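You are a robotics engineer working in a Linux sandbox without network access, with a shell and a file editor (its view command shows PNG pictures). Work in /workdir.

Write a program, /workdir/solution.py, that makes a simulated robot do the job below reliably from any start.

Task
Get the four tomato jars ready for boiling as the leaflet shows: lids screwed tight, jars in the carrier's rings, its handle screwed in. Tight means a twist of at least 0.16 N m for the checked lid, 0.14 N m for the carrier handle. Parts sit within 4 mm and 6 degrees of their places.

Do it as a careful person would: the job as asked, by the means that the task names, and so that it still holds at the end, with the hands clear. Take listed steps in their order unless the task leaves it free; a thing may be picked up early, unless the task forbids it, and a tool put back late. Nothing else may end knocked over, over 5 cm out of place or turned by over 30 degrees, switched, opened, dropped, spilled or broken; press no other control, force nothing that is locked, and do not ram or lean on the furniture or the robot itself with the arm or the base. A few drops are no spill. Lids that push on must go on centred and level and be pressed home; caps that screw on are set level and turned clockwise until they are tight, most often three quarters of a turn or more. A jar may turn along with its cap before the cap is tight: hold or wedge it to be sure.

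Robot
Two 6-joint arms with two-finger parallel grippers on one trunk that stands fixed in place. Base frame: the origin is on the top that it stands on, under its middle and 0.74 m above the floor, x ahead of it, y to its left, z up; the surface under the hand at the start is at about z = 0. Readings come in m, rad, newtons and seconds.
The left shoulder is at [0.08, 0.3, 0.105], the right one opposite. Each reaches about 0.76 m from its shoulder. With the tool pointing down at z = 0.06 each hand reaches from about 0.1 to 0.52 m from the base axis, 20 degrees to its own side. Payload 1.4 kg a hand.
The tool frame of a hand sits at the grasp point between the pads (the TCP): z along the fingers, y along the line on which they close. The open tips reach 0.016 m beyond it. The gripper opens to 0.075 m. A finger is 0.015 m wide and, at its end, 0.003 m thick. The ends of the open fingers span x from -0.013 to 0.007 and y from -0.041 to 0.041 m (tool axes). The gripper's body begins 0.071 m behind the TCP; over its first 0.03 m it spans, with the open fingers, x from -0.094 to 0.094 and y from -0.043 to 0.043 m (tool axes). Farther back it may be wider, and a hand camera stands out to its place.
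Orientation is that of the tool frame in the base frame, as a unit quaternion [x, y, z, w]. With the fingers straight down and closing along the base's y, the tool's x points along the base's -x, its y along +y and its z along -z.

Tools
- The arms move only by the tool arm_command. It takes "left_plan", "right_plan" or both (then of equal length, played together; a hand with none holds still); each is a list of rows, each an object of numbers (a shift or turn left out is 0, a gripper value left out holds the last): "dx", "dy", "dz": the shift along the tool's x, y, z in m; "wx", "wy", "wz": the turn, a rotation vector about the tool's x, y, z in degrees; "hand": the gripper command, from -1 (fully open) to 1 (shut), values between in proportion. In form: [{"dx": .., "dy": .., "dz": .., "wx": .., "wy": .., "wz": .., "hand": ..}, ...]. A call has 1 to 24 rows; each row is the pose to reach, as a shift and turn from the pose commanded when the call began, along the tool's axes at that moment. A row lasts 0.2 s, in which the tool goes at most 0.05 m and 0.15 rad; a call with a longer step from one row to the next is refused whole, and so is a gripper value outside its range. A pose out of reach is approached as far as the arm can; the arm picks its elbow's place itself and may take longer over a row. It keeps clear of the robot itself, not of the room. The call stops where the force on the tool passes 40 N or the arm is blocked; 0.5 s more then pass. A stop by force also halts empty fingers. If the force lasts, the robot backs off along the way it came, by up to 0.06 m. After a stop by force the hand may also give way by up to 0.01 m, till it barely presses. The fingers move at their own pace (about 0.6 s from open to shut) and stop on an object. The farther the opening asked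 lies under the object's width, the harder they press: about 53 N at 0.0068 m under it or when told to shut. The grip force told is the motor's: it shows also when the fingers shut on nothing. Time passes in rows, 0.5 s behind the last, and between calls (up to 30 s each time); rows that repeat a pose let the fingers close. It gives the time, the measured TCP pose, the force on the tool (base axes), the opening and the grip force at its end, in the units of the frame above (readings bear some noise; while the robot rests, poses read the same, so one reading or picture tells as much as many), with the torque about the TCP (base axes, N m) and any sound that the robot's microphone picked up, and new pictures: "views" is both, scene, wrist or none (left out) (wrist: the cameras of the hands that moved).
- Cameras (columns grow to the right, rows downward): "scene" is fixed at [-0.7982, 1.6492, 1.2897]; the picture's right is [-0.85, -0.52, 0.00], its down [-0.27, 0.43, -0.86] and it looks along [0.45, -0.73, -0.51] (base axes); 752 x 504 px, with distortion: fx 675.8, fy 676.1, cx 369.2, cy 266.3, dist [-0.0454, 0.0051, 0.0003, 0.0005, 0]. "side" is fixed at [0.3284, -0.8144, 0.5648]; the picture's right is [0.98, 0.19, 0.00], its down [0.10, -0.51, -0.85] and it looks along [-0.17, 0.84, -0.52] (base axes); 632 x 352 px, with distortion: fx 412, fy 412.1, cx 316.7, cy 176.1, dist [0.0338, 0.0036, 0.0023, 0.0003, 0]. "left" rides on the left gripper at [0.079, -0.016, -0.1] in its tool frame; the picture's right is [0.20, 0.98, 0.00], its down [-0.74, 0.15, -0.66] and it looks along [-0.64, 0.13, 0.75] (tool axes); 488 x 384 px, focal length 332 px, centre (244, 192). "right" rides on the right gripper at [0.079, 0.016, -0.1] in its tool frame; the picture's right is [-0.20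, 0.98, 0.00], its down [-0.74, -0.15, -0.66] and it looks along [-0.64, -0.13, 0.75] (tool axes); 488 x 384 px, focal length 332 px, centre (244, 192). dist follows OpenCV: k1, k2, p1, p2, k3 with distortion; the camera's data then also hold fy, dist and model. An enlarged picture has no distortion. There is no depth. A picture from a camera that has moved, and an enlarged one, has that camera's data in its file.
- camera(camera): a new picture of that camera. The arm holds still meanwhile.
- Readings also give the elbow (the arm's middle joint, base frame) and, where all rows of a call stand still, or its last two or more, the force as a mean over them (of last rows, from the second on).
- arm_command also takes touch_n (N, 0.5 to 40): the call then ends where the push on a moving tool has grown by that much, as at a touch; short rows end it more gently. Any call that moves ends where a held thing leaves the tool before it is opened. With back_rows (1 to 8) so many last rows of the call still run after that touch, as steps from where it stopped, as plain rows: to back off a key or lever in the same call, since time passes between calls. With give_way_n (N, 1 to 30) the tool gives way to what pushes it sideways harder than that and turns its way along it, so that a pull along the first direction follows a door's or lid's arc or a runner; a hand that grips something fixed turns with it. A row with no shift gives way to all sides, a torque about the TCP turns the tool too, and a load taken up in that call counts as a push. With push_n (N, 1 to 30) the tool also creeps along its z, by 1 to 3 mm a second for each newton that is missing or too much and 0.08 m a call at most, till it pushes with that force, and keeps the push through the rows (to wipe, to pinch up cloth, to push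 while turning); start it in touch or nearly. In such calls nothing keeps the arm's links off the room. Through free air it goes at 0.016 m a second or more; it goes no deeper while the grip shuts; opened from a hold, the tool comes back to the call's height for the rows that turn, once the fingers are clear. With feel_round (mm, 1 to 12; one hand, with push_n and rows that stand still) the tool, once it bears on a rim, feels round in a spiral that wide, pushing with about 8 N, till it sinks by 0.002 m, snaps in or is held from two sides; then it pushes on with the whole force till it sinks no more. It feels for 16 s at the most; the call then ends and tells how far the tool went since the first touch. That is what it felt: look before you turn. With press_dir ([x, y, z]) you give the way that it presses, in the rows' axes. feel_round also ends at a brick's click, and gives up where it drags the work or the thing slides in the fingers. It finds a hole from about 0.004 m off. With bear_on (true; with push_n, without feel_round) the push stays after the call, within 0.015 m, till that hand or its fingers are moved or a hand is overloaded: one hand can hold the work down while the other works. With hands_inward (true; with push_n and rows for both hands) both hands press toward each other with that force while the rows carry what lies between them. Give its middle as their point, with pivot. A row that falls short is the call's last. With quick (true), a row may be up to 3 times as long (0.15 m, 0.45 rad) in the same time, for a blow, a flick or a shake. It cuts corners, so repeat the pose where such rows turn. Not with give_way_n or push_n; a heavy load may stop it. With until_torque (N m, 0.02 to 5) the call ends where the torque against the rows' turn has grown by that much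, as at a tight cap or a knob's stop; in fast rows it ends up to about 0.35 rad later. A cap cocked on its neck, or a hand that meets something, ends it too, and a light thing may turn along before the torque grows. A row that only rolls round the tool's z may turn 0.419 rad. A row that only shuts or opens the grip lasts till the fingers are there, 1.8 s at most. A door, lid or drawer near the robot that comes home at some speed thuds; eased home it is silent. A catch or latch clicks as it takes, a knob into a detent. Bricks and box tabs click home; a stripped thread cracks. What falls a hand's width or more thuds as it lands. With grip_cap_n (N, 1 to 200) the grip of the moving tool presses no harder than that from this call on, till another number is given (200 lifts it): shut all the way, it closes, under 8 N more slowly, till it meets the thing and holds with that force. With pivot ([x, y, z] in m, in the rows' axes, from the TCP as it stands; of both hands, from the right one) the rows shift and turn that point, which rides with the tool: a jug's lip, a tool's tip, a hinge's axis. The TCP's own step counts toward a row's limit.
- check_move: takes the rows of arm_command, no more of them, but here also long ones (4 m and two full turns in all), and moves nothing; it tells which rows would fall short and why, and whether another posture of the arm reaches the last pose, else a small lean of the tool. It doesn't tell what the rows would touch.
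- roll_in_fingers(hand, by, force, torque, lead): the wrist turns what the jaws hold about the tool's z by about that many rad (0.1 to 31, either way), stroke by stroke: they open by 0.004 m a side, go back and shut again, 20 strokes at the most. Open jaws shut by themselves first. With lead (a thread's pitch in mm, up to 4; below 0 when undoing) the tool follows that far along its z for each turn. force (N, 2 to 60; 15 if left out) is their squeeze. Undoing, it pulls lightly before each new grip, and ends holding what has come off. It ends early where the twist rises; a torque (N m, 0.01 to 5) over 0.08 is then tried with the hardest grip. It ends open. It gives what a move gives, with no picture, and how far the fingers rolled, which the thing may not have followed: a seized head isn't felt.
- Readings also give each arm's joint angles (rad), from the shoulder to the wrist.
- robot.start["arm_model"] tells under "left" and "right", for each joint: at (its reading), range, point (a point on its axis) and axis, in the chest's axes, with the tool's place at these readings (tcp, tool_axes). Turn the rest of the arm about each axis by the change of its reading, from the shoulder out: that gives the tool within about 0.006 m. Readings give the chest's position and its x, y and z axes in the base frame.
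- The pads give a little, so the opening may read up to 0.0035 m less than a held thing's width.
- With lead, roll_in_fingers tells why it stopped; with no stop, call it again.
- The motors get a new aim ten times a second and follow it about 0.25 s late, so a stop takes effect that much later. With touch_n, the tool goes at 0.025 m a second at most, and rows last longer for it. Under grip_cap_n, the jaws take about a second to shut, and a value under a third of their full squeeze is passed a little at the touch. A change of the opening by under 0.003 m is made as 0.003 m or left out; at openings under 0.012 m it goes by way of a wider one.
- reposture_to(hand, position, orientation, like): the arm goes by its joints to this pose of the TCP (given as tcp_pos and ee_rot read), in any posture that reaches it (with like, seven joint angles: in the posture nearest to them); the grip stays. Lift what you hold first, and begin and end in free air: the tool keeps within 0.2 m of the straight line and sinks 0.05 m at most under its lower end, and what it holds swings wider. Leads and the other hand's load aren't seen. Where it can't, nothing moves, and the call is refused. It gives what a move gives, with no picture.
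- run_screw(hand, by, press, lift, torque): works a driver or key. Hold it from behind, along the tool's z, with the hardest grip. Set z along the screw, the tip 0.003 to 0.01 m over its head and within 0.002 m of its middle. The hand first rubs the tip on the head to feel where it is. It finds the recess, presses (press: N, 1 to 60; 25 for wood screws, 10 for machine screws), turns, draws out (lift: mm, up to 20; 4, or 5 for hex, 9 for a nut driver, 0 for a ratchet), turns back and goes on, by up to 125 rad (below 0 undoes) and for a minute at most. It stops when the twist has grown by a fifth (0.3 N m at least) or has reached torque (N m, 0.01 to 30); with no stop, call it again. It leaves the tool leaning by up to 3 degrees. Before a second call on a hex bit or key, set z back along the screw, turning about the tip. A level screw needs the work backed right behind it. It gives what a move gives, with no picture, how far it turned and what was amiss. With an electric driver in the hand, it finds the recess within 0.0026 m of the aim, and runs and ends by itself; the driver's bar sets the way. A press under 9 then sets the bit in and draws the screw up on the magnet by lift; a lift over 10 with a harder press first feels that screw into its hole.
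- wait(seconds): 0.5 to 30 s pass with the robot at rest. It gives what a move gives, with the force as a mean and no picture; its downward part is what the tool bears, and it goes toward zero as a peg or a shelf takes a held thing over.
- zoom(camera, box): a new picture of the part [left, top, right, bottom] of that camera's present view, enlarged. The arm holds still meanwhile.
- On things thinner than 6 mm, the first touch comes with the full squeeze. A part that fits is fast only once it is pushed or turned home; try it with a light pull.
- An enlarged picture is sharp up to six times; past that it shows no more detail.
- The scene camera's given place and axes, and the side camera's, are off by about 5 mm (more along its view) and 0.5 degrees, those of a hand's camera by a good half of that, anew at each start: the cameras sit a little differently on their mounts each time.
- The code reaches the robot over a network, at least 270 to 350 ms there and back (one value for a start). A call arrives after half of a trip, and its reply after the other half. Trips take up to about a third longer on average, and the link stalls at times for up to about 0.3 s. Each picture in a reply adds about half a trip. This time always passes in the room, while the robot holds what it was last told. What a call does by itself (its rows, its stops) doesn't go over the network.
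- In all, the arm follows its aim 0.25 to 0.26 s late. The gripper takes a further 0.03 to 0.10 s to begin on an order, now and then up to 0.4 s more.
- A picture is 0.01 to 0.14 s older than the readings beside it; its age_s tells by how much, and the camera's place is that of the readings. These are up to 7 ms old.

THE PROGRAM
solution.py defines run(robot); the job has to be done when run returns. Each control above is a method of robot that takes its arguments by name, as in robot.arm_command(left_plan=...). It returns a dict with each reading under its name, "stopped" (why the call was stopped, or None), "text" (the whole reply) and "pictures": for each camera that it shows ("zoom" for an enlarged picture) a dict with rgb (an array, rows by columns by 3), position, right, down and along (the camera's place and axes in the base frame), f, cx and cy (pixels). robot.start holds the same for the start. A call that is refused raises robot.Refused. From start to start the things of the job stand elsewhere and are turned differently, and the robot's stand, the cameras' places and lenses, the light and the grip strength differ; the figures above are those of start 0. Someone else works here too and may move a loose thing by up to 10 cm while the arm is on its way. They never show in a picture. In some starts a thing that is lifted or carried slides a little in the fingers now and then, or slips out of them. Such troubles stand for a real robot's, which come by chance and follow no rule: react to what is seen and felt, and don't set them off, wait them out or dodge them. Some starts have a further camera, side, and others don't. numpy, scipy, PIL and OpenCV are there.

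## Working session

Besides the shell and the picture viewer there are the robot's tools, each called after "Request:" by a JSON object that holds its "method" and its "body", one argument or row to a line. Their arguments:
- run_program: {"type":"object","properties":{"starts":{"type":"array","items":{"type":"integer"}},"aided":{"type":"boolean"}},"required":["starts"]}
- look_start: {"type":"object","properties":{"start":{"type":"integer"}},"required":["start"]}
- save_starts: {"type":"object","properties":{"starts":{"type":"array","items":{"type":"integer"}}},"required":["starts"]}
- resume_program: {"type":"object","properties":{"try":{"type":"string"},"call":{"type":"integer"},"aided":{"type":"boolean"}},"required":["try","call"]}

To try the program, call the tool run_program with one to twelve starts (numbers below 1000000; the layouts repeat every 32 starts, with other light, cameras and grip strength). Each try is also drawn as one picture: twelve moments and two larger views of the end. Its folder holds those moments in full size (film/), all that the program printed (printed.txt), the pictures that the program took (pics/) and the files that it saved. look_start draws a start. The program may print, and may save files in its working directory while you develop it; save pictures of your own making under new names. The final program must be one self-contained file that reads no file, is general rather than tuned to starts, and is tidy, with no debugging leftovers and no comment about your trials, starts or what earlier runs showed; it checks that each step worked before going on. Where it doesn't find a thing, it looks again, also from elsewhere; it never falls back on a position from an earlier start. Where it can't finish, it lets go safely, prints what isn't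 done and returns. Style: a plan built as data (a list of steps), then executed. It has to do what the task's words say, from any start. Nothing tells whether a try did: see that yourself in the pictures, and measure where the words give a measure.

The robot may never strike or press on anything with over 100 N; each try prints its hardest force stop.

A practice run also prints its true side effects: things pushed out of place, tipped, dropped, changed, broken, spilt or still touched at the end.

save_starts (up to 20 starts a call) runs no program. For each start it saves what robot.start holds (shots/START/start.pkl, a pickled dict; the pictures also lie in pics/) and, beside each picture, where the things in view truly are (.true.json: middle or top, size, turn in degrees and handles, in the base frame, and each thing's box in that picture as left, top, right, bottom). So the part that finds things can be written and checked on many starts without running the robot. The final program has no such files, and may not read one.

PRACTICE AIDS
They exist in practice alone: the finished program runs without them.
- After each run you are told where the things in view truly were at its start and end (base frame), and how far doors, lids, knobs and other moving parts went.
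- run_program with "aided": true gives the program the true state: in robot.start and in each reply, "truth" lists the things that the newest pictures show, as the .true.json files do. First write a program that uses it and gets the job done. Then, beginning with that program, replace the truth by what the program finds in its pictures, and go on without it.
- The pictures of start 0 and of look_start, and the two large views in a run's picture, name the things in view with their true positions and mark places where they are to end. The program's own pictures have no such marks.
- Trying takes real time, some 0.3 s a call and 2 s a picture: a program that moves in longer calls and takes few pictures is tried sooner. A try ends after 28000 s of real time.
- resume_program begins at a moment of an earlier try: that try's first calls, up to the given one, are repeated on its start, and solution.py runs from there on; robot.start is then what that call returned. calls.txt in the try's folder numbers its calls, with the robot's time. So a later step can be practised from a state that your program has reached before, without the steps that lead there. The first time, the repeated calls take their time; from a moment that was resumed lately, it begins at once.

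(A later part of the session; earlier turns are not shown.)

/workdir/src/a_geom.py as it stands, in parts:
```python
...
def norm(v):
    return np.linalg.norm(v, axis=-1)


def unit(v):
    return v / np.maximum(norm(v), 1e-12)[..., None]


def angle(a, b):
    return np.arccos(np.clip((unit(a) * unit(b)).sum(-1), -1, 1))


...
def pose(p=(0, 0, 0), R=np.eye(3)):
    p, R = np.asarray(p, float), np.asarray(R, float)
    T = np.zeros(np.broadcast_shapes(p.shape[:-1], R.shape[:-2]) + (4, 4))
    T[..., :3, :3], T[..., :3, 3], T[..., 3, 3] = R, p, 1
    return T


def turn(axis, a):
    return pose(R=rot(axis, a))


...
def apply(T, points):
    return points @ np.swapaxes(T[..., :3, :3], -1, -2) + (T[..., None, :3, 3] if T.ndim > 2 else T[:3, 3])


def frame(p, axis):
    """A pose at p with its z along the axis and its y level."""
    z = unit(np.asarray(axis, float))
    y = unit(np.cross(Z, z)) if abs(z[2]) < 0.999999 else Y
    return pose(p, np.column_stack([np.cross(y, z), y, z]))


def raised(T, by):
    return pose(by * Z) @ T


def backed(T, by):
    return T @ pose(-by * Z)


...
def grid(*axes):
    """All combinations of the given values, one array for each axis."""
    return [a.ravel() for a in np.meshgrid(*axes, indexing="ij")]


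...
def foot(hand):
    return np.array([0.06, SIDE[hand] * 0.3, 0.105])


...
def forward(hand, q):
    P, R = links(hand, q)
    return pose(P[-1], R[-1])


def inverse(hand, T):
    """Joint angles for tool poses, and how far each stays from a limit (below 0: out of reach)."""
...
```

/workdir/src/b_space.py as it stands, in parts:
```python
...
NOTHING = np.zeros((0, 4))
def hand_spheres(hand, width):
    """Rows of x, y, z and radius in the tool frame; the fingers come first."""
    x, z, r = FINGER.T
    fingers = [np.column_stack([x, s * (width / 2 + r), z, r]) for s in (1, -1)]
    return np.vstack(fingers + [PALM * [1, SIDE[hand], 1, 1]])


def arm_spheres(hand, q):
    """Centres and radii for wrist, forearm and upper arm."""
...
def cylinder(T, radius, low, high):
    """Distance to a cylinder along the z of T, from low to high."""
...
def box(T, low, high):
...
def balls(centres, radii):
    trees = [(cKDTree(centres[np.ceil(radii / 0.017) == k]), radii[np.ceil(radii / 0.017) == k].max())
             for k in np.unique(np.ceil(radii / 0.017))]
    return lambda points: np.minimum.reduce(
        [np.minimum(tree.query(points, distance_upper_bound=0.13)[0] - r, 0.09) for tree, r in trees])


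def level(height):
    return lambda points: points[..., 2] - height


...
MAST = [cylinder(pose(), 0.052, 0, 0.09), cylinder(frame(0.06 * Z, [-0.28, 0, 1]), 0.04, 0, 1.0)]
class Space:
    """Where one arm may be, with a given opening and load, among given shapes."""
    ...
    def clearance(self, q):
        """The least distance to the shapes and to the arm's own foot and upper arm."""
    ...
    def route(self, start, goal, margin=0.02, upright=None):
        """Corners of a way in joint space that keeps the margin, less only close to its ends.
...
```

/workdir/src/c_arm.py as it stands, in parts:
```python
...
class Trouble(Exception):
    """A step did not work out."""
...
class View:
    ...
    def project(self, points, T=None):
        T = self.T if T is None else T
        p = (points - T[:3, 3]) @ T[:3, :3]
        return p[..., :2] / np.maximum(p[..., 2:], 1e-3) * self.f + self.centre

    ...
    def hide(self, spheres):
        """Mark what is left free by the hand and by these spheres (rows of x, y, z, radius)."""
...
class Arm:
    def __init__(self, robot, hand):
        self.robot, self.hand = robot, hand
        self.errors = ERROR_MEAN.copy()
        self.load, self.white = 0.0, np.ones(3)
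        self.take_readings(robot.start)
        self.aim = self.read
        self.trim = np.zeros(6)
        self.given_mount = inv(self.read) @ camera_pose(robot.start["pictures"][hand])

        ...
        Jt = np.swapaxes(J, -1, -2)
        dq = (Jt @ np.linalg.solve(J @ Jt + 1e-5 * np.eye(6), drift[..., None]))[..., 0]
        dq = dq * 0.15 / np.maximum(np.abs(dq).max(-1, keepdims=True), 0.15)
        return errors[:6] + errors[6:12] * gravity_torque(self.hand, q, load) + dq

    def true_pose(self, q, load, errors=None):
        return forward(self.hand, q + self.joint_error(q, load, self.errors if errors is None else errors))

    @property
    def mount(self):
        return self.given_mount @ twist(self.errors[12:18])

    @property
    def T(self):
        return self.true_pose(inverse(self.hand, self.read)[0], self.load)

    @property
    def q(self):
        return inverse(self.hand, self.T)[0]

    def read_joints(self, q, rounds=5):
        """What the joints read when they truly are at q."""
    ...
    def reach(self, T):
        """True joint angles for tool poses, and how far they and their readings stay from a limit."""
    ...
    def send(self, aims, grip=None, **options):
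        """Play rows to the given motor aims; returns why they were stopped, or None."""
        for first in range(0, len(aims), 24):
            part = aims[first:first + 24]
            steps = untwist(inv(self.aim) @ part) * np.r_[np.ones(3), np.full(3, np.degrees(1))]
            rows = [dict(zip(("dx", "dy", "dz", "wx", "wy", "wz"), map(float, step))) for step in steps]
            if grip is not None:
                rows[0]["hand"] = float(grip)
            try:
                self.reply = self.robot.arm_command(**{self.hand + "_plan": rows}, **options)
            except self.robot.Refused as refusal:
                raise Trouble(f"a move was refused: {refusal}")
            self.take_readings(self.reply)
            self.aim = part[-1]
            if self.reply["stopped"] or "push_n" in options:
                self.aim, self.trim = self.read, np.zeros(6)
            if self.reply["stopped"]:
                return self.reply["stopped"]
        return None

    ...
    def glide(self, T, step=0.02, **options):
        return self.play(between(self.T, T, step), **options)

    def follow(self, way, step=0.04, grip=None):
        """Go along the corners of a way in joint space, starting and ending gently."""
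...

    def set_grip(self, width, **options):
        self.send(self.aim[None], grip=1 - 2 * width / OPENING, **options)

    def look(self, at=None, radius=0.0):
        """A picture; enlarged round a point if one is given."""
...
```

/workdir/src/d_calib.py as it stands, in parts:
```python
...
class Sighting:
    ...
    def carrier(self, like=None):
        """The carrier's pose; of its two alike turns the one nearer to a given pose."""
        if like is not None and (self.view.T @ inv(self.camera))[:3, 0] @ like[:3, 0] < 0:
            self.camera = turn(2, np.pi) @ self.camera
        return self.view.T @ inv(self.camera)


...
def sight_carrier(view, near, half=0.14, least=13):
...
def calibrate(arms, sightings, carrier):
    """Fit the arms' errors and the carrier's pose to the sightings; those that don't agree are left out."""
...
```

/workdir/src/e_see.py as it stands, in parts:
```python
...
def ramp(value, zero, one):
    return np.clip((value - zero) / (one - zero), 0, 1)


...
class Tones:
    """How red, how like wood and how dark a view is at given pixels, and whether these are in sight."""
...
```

```bash
cd /workdir/src && python3 - <<'E'
def sub(f,a,b,n=1):
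    s=open(f).read();assert s.count(a)>=1,(f,a);open(f,'w').write(s.replace(a,b,n))
sub('f_find.py','0.19, 0.35, 0.1, most=2','0.19, 0.13, 0.1, most=2')
sub('f_find.py','sums = np.zeros((7,)','sums = np.zeros((6,)')
sub('f_find.py',', board, ramp(tones.wood, 0.02, 0.04) * (tones.wood < 0.2), 1])',', board, 1])')
sub('f_find.py','self.board, self.wood = sums[:6] / (sums[6] + 0.05)','self.board = sums[:5] / (sums[5] + 0.05)')
sub('f_find.py','sums[6] > 0.5','sums[5] > 0.5')
sub('f_find.py','''    def __init__(self, name, count, weight, body, spheres):
        self.name, self.count, self.weight, self.body = name, count, weight, body
        self.spheres = np.array(spheres, float)
''','''    """Parts of one kind: how many, their weight (kg), and their shape as cylinders and as spheres."""

    def __init__(self, name, count, weight, body, spheres):
        self.name, self.count, self.weight, self.body = name, count, weight, body
        self.spheres = np.array(spheres, float)
        self.radius = max(radius for radius, _, _ in body)
        self.half = max(high for _, _, high in body)
''')
sub('f_find.py','''        self.seat = None
        self.done = self.mouth_seen = False
''','''        self.seat = None
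        self.turned, self.tight, self.mouth_seen = 0.0, False, False
''')
sub('f_find.py','''    def in_sight(self, view):''','''    def gap_to(self, other):
        """The distance from its axis to another thing's surface."""
        axis = apply(self.T, np.linspace(-1, 1, 7)[:, None] * max(self.kind.half - 0.015, 0) * Z)
        return min(shape(axis).min() for shape in other.shapes())

    def in_sight(self, view):''')
sub('c_arm.py','''        self.load, self.white = 0.0, np.ones(3)
''','''        self.held, self.white = None, np.ones(3)
''')
sub('c_arm.py','''    @property
    def mount(self):''','''    @property
    def load(self):
        return self.held.thing.kind.weight if self.held else 0.0

    @property
    def mount(self):''')
sub('c_arm.py','''            if self.reply["stopped"]:
                return''','''            if self.held and self.width < self.held.grip.width - 0.006:
                name, self.held = self.held.thing.kind.name, None
                raise Trouble(f"the {name} slipped out of the fingers")
            if self.reply["stopped"]:
                return''')
sub('c_arm.py','''    def set_grip(self''','''    def feel_toward(self, T, touch=8):
        """Go slowly to T; tells whether something was met. A stop counts when it comes twice at one place."""
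        for k in range(5):
            before = self.T
            if not self.glide(T, 0.005, touch_n=touch):
                return False
            if k and norm((self.T - before)[:3, 3]) < 0.004:
                break
        return True

    def set_grip(self''')
E
cat > g_cell.py <<'E'
from f_find import *  # DEV
def trace(*words): pass  # DEV
# ---------------------------------------------------------------------------
# What is known of the table, and moving and looking about over it
# ---------------------------------------------------------------------------

PARK = np.array([-0.9, -0.6, 1.7, 1.45, 1.57, 0])
SURVEY = np.array([[-1.33, -0.68, 1.97, 1.41, 1.83, -1.48], [-0.56, -0.57, 1.98, 1.42, 2.14, -1.89],
                   [-1.22, -0.18, 1.71, 1.39, 0.71, 1.70], [-1.07, -0.67, 2.19, 1.27, 1.20, 1.86],
                   [-1.01, -0.58, 1.83, 1.33, 1.09, 1.33], [-0.08, -0.79, 2.16, 1.43, 1.20, 1.80],
                   [0.21, -0.20, 1.36, 1.43, 1.18, 1.78], [0.32, -0.32, 1.69, 1.43, 1.10, 1.72],
                   [0.43, 0.21, 1.35, 1.44, 0.75, 1.77], [0.60, -0.66, 1.91, 1.30, 1.57, 1.60],
                   [0.93, -0.39, 1.70, 1.20, 1.45, 1.90]])
BODY = np.array([[*foot(hand)[:2], z, 0.042] for hand in SIDE for z in (0.02, 0.06, 0.1)] + [[0, 0, 0.03, 0.055]]
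                + [[-0.28 * z, 0, 0.06 + z, 0.045] for z in np.arange(0, 0.3, 0.05)])
SKIM = 0.005  # flat supports count as this much lower, since fingertips have to come close to them


def robot_spheres(hand, q, width):
    centres, radii = arm_spheres(hand, q)
    tool = hand_spheres(hand, width)
    return np.column_stack([np.r_[centres, apply(forward(hand, q), tool[:, :3])], np.r_[radii, tool[:, 3]]])


class Cell:
    def __init__(self, robot):
        self.arms = [Arm(robot, hand) for hand in SIDE]
        self.carrier = self.leaflet = self.rings = None
        self.boards, self.trivets, self.things, self.sightings, self.misses = [], [], [], [], []
        self.mapped = False
        self.rng = np.random.default_rng(0)

    def other(self, arm):
        return self.arms[arm is self.arms[0]]

    def nearer_arm(self, point):
        return min(self.arms, key=lambda arm: norm(point - foot(arm.hand)))

    def loose(self, kind):
        return [thing for thing in self.things if thing.kind is kind and thing.seat is None]

    def seated(self, kind, seat):
        return next((thing for thing in self.things if thing.kind is kind and thing.seat == seat), None)

    def supports(self):
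        return [level(-SKIM)] + [box(T, [*-BOARD_HALF, -0.1], [*BOARD_HALF, BOARD_H - SKIM]) for T in self.boards]

    def obstacles(self, skip=()):
        front, half = (pose(0.44 * X), 0.4) if self.leaflet is None else (self.leaflet, 0.22)
        shapes = MAST + [box(front @ pose(-0.003 * X, rot(1, 0.45)), [0, -half, -0.1], [0.3, half, 0.3])]
        shapes += [box(T, [0, -TRIVET_HALF, 0], [0.18, TRIVET_HALF, TRIVET_H]) for T in self.trivets]
        shapes += [cylinder(T @ pose(PEG_AT * X), 0.003, 0, 0.022) for T in self.boards if T[1, 3] < self.carrier[1, 3]]
        if self.carrier is not None:
            shapes += [cylinder(self.carrier, PLATE_R, -0.1, PLATE_H - SKIM)]
            shapes += [cylinder(self.carrier @ pose(ring), RING_R - 0.002, 0, RING_TOP - 0.002) for ring in RINGS]
        return shapes + [shape for thing in self.things if thing not in skip for shape in thing.shapes()]

    def shapes(self, arm, skip=(), parked=False):
        """All that an arm has to keep clear of; until the table is mapped, that is the whole height of a jar."""
        other = self.other(arm)
        spheres = robot_spheres(other.hand, PARK if parked else other.q, other.width)
        shapes = [balls(spheres[:, :3], spheres[:, 3]), cylinder(pose(foot(other.hand)), 0.065, -0.1, 0.04)]
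        if not self.mapped:
            shapes.append(lambda p: np.maximum(p[..., 2] - 0.1, 0.135 - norm(p[..., :2] - foot(arm.hand)[:2])))
        return shapes + self.supports() + self.obstacles([*skip, arm.held and arm.held.thing])

    def go(self, arm, goal, width=None, margin=0.022):
        """Move an arm, with what it holds, to these joint angles."""
        if np.abs(arm.q - goal).max() < 0.02 and width is None:
            return
        load = arm.held.grip.carrying(arm.held.thing.kind) if arm.held else NOTHING
        space = Space(arm, self.shapes(arm) + [level(0.012)], max(arm.width, width or 0), load)
        way = space.route(arm.q, goal, margin) or space.route(arm.q, goal, 0.01)
        if way is None:
            raise Trouble(f"found no free way for the {arm.hand} arm")
        arm.follow(way, grip=None if width is None else 1 - 2 * width / OPENING)

    def park(self, arm):
        if np.abs(arm.q - PARK).max() > 0.15:
            self.go(arm, PARK, OPENING)

    def view(self, arm, at=None, radius=0.0):
        view = arm.look(at, radius)
        other = self.other(arm)
        view.hide(np.vstack([BODY, robot_spheres(arm.hand, arm.q, arm.width)[8:13], robot_spheres(other.hand, other.q, other.width)]))
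        return view

    def viewpoints(self, arm, point, distances, slants):
        """Joint angles from which the camera has a point in the free part of its picture, and its places."""
        round_ = rad(np.arange(0, 360, 15))
        side, slant, distance, roll = grid(round_, slants, distances, round_)
        cameras = pose(point) @ turn(2, side) @ turn(1, np.pi - slant) @ pose(-distance[:, None] * Z) @ turn(2, roll - side)
        q, slack = arm.reach(cameras @ turn(0, -0.25) @ inv(arm.mount))
        return q[slack > 0.06], cameras[slack > 0.06, :3, 3]

    def look_at(self, arm, thing, dislike=lambda ways: 0, slants=(0.15, 0.35, 0.55)):
        """A close picture of a thing, from a near place; dislike rates the directions from the thing to the camera."""
        q, eyes = self.viewpoints(arm, thing.at, (0.19, 0.24, 0.3), slants)
        cost = norm((q - arm.q) * [1, 1, 1, 0.7, 0.7, 0.4]) + 8 * norm(eyes - thing.at) + dislike(unit(eyes - thing.at))
        order = np.argsort(cost + self.rng.uniform(0, 0.2, len(q)))[:600]
        if not len(order):
            raise Trouble(f"found no place from which to see the {thing.kind.name}")
        q, eyes, cost = q[order], eyes[order], cost[order]
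        top = thing.at + thing.upright * thing.kind.half * Z
        sight = top + unit(eyes - top)[:, None] * np.arange(0.03, 0.19, 0.015)[:, None]
        below = [other for other in self.things if other is thing or other.seat is not None and other.seat == thing.seat]
        screens = self.obstacles(below) + [cylinder(pose(foot(hand)), 0.045, -0.1, 0.04) for hand in SIDE]
        cost += 4 * ramp(np.minimum.reduce([shape(sight).min(1) for shape in screens]), 0.025, 0)
        cost += np.where(Space(arm, self.shapes(arm, parked=True) + [level(0.03)]).clearance(q) > 0.02, 0, np.inf)
        if np.isinf(cost.min()):
            raise Trouble(f"found no place from which to see the {thing.kind.name}")
        self.park(self.other(arm))
        self.go(arm, q[cost.argmin()], OPENING)
        return self.view(arm, thing.at, thing.kind.half + 0.05)

    def inspect(self, arm, thing):
        """Fit a thing to close pictures from two sides; tells whether it is there."""
        views, good = [], []
        while len(good) < 2 and len(views) < 2 + len(good):
            seen = np.reshape([view.T[:3, 3] - thing.at for view in views], (-1, 1, 3))
            views.append(self.look_at(arm, thing, lambda ways: 4 * ramp(angle(ways, seen), 0.6, 0.2).sum(0)))
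            if len(views) > 1:
                guess = Thing(thing.kind, thing.T)
                good, score = refit(guess, views)
                trace("inspect", guess, len(views), len(good), round(score, 2))  # DEV
        if len(good) < 2:
            return False
        thing.T, thing.views = guess.T, good
        if thing.kind is JAR and not thing.upright and not thing.mouth_seen:
            self.find_mouth(arm, thing)
        return True

    def find_mouth(self, arm, jar):
        """Look at one end of a lying jar: the tomato shows bright only through its mouth."""
        axis = jar.T[:3, 2]
        view = self.look_at(arm, jar, lambda ways: 8 * ramp(np.abs(ways @ axis), 0.7, 0.4), (0.55, 0.75, 0.95))
        axis = axis * np.sign((view.T[:3, 3] - jar.at) @ axis)
        end = apply(frame(jar.at, axis), CIRCLE * np.array([0.004, 0.008, 0.012])[:, None, None] + 0.036 * Z)
        red = np.percentile(Tones(view, view.project(end)).red, 60)
        jar.T, jar.mouth_seen = frame(jar.at, axis if red > 0.25 else -axis), True
        jar.views = refit(jar, jar.views + [view], within=0.008)[0]
        trace("mouth", jar, round(float(red), 2), round(float(unit(view.T[:3, 3] - jar.at) @ axis), 2))  # DEV

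    def survey(self, shaken=0.0):
        """Pictures of the whole table from both arms; shaken moves the places that they are taken from."""
        views = []
        for arm in self.arms:
            self.park(self.other(arm))
            space = Space(arm, self.shapes(arm))
            for q in np.clip(SURVEY + self.rng.normal(0, shaken, SURVEY.shape), Q_MIN + 0.08, Q_MAX - 0.08):
                if space.clearance(q)[0] > 0.015:
                    self.go(arm, q, OPENING, 0.03)
                    views.append(self.view(arm))
        return views

    def calibrate_arms(self):
        """Show each camera the empty carrier in many postures, and fit the arms' errors."""
        centre = self.carrier[:3, 3]
        for arm in self.arms[::-1]:
            self.park(self.other(arm))
            q = self.viewpoints(arm, centre, (0.27, 0.32, 0.38), (0.1, 0.3, 0.5, 0.65))[0]
            q = q[Space(arm, self.shapes(arm)).clearance(q) > 0.03]
            chosen, apart = [], q[:, 5] + 9
            while len(chosen) < min(8, len(q)):
                chosen.append(q[apart.argmax()])
                apart = np.minimum(apart, norm((q - chosen[-1]) * [1, 1, 1, 1, 1, 0.5]))
            for goal in sorted(chosen, key=lambda q: -q[5]):
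                self.go(arm, goal, margin=0.025)
                self.sightings += filter(None, [sight_carrier(self.view(arm, centre, 0.115), centre)])
        self.carrier, self.sightings = calibrate(self.arms, self.sightings, self.carrier)
        if min(sum(sighting.view.arm is arm for sighting in self.sightings) for arm in self.arms) < 4:
            raise Trouble("saw the carrier too seldom to calibrate the arms")

    def take_stock(self, views):
        """Find the loose parts anew; doubtful ones get a close look. Tells whether all parts are known."""
        def allowed(points):
            local = apply(inv(self.leaflet), points.reshape(-1, 3)).reshape(points.shape)
            return ((local[..., 0] < 0) | (np.abs(local[..., 1]) > 0.23)) & (points[..., 0] < 0.6)

        def wanted(thing):
            return (sum(other.kind is thing.kind for other in self.things) < thing.kind.count
                    and all(thing.gap_to(other) > 0.4 * min(thing.kind.radius, thing.kind.half) for other in self.things))
        self.things = [thing for thing in self.things if thing.seat is not None]
        found = [(refit(thing, views)[1], thing) for thing in candidates(views, allowed)]
        for score, thing in sorted(found, key=lambda pair: -pair[0]):
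            if score > 0.1 and wanted(thing) and (score > 0.55 or self.inspect(self.nearer_arm(thing.at), thing) and wanted(thing)):
                self.things.append(thing)
                trace("found", thing, round(score, 2))  # DEV
        return len(self.things) == JAR.count + LID.count + HANDLE.count
E
python3 - <<'E'
s=open('/workdir/src/f_find.py').read()
a=s.index('def candidates(');b=s.index('def refit(')
s=s[:a]+'''def candidates(views, allowed):
    """Things that the views may show, where a test of points allows them."""
    low, high = Chart(views, 0.022), Chart(views, 0.083)
    area = allowed(low.points)
    terms = [(high.red, 1, within_disc(0, 0.017)), (high.red, -0.5, within_disc(0.027, 0.036))]
    found = [Thing(JAR, pose([*T[:2, 3], 0.047])) for T in high.search(terms, [0], 0.04, 0.35, 0.025, area)]

    body = low.reddish * np.maximum(low.plain, 0.3)
    terms = [(body, 1, within_box(0.032, 0.02)), (body, -0.8, within_box(0.039, 0.027, band=0.012))]
    found += [Thing(JAR, frame([*T[:2, 3], 0.03], T[:3, 0]))
              for T in low.search(terms, rad(np.arange(0, 180, 10)), 0.07, 0.35, 0.035, area, 10)]

    face = low.plain * (1 - low.dark) * (0.6 + 0.4 * ramp(cv2.blur(low.reddish, (5, 5)), 0, 0.3))
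    terms = [(face, 1, within_disc(0, 0.021)), (face, -0.8, within_disc(0.029, 0.038))]
    found += [Thing(LID, pose([*T[:2, 3], 0.014])) for T in low.search(terms, [0], 0.04, 0.25, 0.03, area, 12)]

    steel = low.plain * (1 - low.reddish)
    terms = [(steel * low.dark, 0.5, within_disc(0, 0.011, 0.056)), (steel * low.dark, -0.5, within_disc(0.021, 0.028, 0.056)),
             (steel, 0.5, within_box(0.052, 0.003, -0.012)), (steel, -0.5, within_box(0.04, 0.008, -0.005, 0.008)),
             (steel, 0.15, within_disc(0, 0.009, -0.06))]
    return found + [Thing(HANDLE, frame([*T[:2, 3], 0.02], T[:3, 0]))
                    for T in low.search(terms, rad(np.arange(0, 360, 5)), 0.09, 0.2, 0.03, area, 4)]


'''+s[b:]
open('/workdir/src/f_find.py','w').write(s)
E
cat > h_plan.py <<'E'
from g_cell import *  # DEV
# ---------------------------------------------------------------------------
# Grips, and choosing which arm takes a part how, and where to
# ---------------------------------------------------------------------------


class Grip:
    """The tool's pose on a part, up to a turn about the part's axis."""

    def __init__(self, T, height, width, back, cost=0.0, seats=True):
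        self.T, self.height, self.width, self.back, self.cost, self.seats = T, height, width, back, cost, seats
        self.opening = min(width + 0.016, OPENING)

    def carrying(self, kind):
        return np.column_stack([apply(inv(self.T), kind.spheres[:, :3]), kind.spheres[:, 3]])

    def as_it_lies(self, T):
        """This grip on a part seen at T in the tool's frame; the pads centre it between them."""
        axis = T[:3, 2] * [1, 0, 1]
        middle = apply(T, self.height * Z) * [1, 0, 1] - self.height * unit(axis)
        part = pose(middle, rot(1, np.arctan2(axis[0], axis[2])))
        return Grip(inv(part), self.height, self.width, self.back, self.cost, self.seats)


class Held:
    def __init__(self, thing, grip):
        self.thing, self.grip = thing, grip


def leaning(lean, height, depth):
    """A tool that leans from the part's axis by so many degrees, its pads at this height of the part."""
    return pose(height * Z) @ turn(1, np.pi - rad(lean)) @ pose([0.003, 0, -depth])


def lid_grip(lean, depth):
    height = 0.008 * abs(np.sin(rad(lean)))
    return Grip(leaning(lean, height, depth), height, 2 * LID_R, 0.035, (lean / 30) ** 2)


def knob_grip(lean, depth, cost):
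    return Grip(leaning(lean, 0.057, depth), 0.057, 2 * KNOB_R, 0.04, cost)


GRIPS = {
    JAR: [Grip(leaning(lean, 0.014, 0), 0.014, 2 * JAR_R, 0.06, (lean / 42) ** 2) for lean in (0, 10, -10, 20, -20, 30, 38, 45)]
    + [Grip(leaning(lean, 0.008, 0), 0.008, 2 * JAR_R, 0.055, 0.3, False) for lean in (50, 55, 60, -48, -55, 75, -75, 90, -90)],
    LID: [lid_grip(lean, 0.0125) for lean in (0, 10, -10, 20, 30, 40)],
    HANDLE: [knob_grip(lean, 0.005, 0.2) for lean in (58, 64, 70, 80, 90, -48, -56)]
    + [Grip(leaning(lean, 0.012, 0.009), 0.012, 2 * ROD_R, 0.04, 0.2, False) for lean in (60, 75, 90, -60, -75, -90)],
}
AROUND = turn(2, rad(np.arange(0, 360, 7.5)))
LIFT = 0.04
RELAY_COST = 2.0


def holds(cell, arm, thing, places, grip, rise=LIFT):
    """For each place of a part, the best tool pose of a grip and its cost.

    The open hand has to get there along its fingers, and the part has to be able to rise from there."""
    T = (places[:, None] @ AROUND @ grip.T).reshape(-1, 4, 4)
    cost = np.where((T[:, 2, 2] < 0.1) & (np.abs(T[:, 2, 1]) < 0.45), grip.cost + 2 * np.abs(T[:, 2, 1]) ** 2, np.inf)
    shapes = cell.shapes(arm, [thing], parked=True)
    empty, loaded = Space(arm, shapes, grip.opening), Space(arm, shapes, grip.width, grip.carrying(thing.kind))
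    stages = [(T, empty), (backed(T, grip.back), empty), (raised(T, rise), loaded)]
    for poses, _ in stages:
        live = np.isfinite(cost)
        slack = arm.reach(poses[live])[1]
        cost[live] += np.where(slack > 0.035, 0.15 * ramp(slack, 0.25, 0.03), np.inf)
    for poses, space in stages:
        live = np.isfinite(cost)
        if live.any():
            clear = space.clearance(inverse(arm.hand, poses[live])[0])
            cost[live] += np.where(clear > 0.004, 0.5 * ramp(clear, 0.014, 0.004), np.inf)
    for miss in cell.misses:
        cost += 3 * ramp(norm(T[:, :3, 3] - miss[:3, 3]), 0.03, 0.01) * ramp(norm((T - miss)[:, :3, :2]).sum(1), 0.8, 0.3)
    cost = cost.reshape(len(places), -1)
    best = cost.argmin(1) + len(AROUND) * np.arange(len(places))
    return T[best], cost.min(1)


def free_places(cell, thing, upright, most):
    """Poses at which a part could rest on the table or a board, well clear of all else."""
    kind = thing.kind
    sides = [T[1, 3] for T in cell.boards] + [cell.carrier[1, 3]]
    x, y, heading = grid(np.arange(0.12, 0.45, 0.025), np.arange(min(sides) - 0.08, max(sides) + 0.08, 0.025),
                         [0] if upright else rad(np.arange(0, 360, 20)))
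    height = kind.half if upright else (kind.body[0][0] + kind.body[-1][0]) / 2
    slope = 0 if upright else np.pi / 2 - (kind.body[0][0] - kind.body[-1][0]) / (1.6 * kind.half)
    T = pose(np.column_stack([x, y, np.full(len(x), height)])) @ turn(2, heading) @ turn(1, slope)
    centres, radii = apply(T, kind.spheres[:, :3]), kind.spheres[:, 3]
    shapes = cell.obstacles([thing]) + [cylinder(pose(foot(hand)), 0.09, -0.2, 0) for hand in SIDE]
    shapes.append(cylinder(cell.carrier, PLATE_R + 0.01, 0, 0.2))
    good = np.minimum.reduce([(shape(centres) - radii).min(1) for shape in shapes]) > 0.015
    for board in cell.boards:
        outside = box(board, [*-BOARD_HALF, -1], [*BOARD_HALF, 1])(centres)
        on = (outside + radii).max(1) < -0.003
        good &= on | ((outside - radii).min(1) > 0.01)
        T[on, 2, 3] += BOARD_H
    return cell.rng.permutation(T[good])[:most]


def first_move(cell, thing, goals, rise=LIFT, seat=True):
    """The cheapest way to bring a part to one of the goals, putting it down twice at most on the way.

    Returns its cost, and the arm, grip and place of its first move; the place is None for a goal."""
    ways = list(itertools.product(cell.arms, GRIPS[thing.kind]))

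    def costs(places, rise=LIFT):
        return np.array([holds(cell, arm, thing, places, grip, rise)[1] for arm, grip in ways]).T
    start = costs(thing.T[None])[0]
    end = costs(goals, rise).min(0) + [0 if grip.seats or not seat else np.inf for _, grip in ways]
    best = (start + end).min(), *ways[(start + end).argmin()], None
    between_places, table = np.zeros((0, 4, 4)), np.zeros((0, len(ways)))
    for upright, most, enough in ((True, 70, 1.5 * RELAY_COST), (False, 200, 3 * RELAY_COST)):
        if best[0] < enough or thing.kind is (HANDLE if upright else LID) or np.isinf(max(start.min(), end.min())):
            continue
        places = free_places(cell, thing, upright, most)
        if len(places):
            between_places, table = np.r_[between_places, places], np.r_[table, costs(places)]
            onward = (table + end).min(1) + RELAY_COST
            onward = np.minimum(onward, (table + (table + onward[:, None]).min(0)).min(1) + RELAY_COST)
            total = start + table + onward[:, None]
            place, way = np.unravel_index(total.argmin(), total.shape)
            if total.min() < best[0]:
                best = total.min(), *ways[way], between_places[place]
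    return best
E
```

```text
(no output)
```

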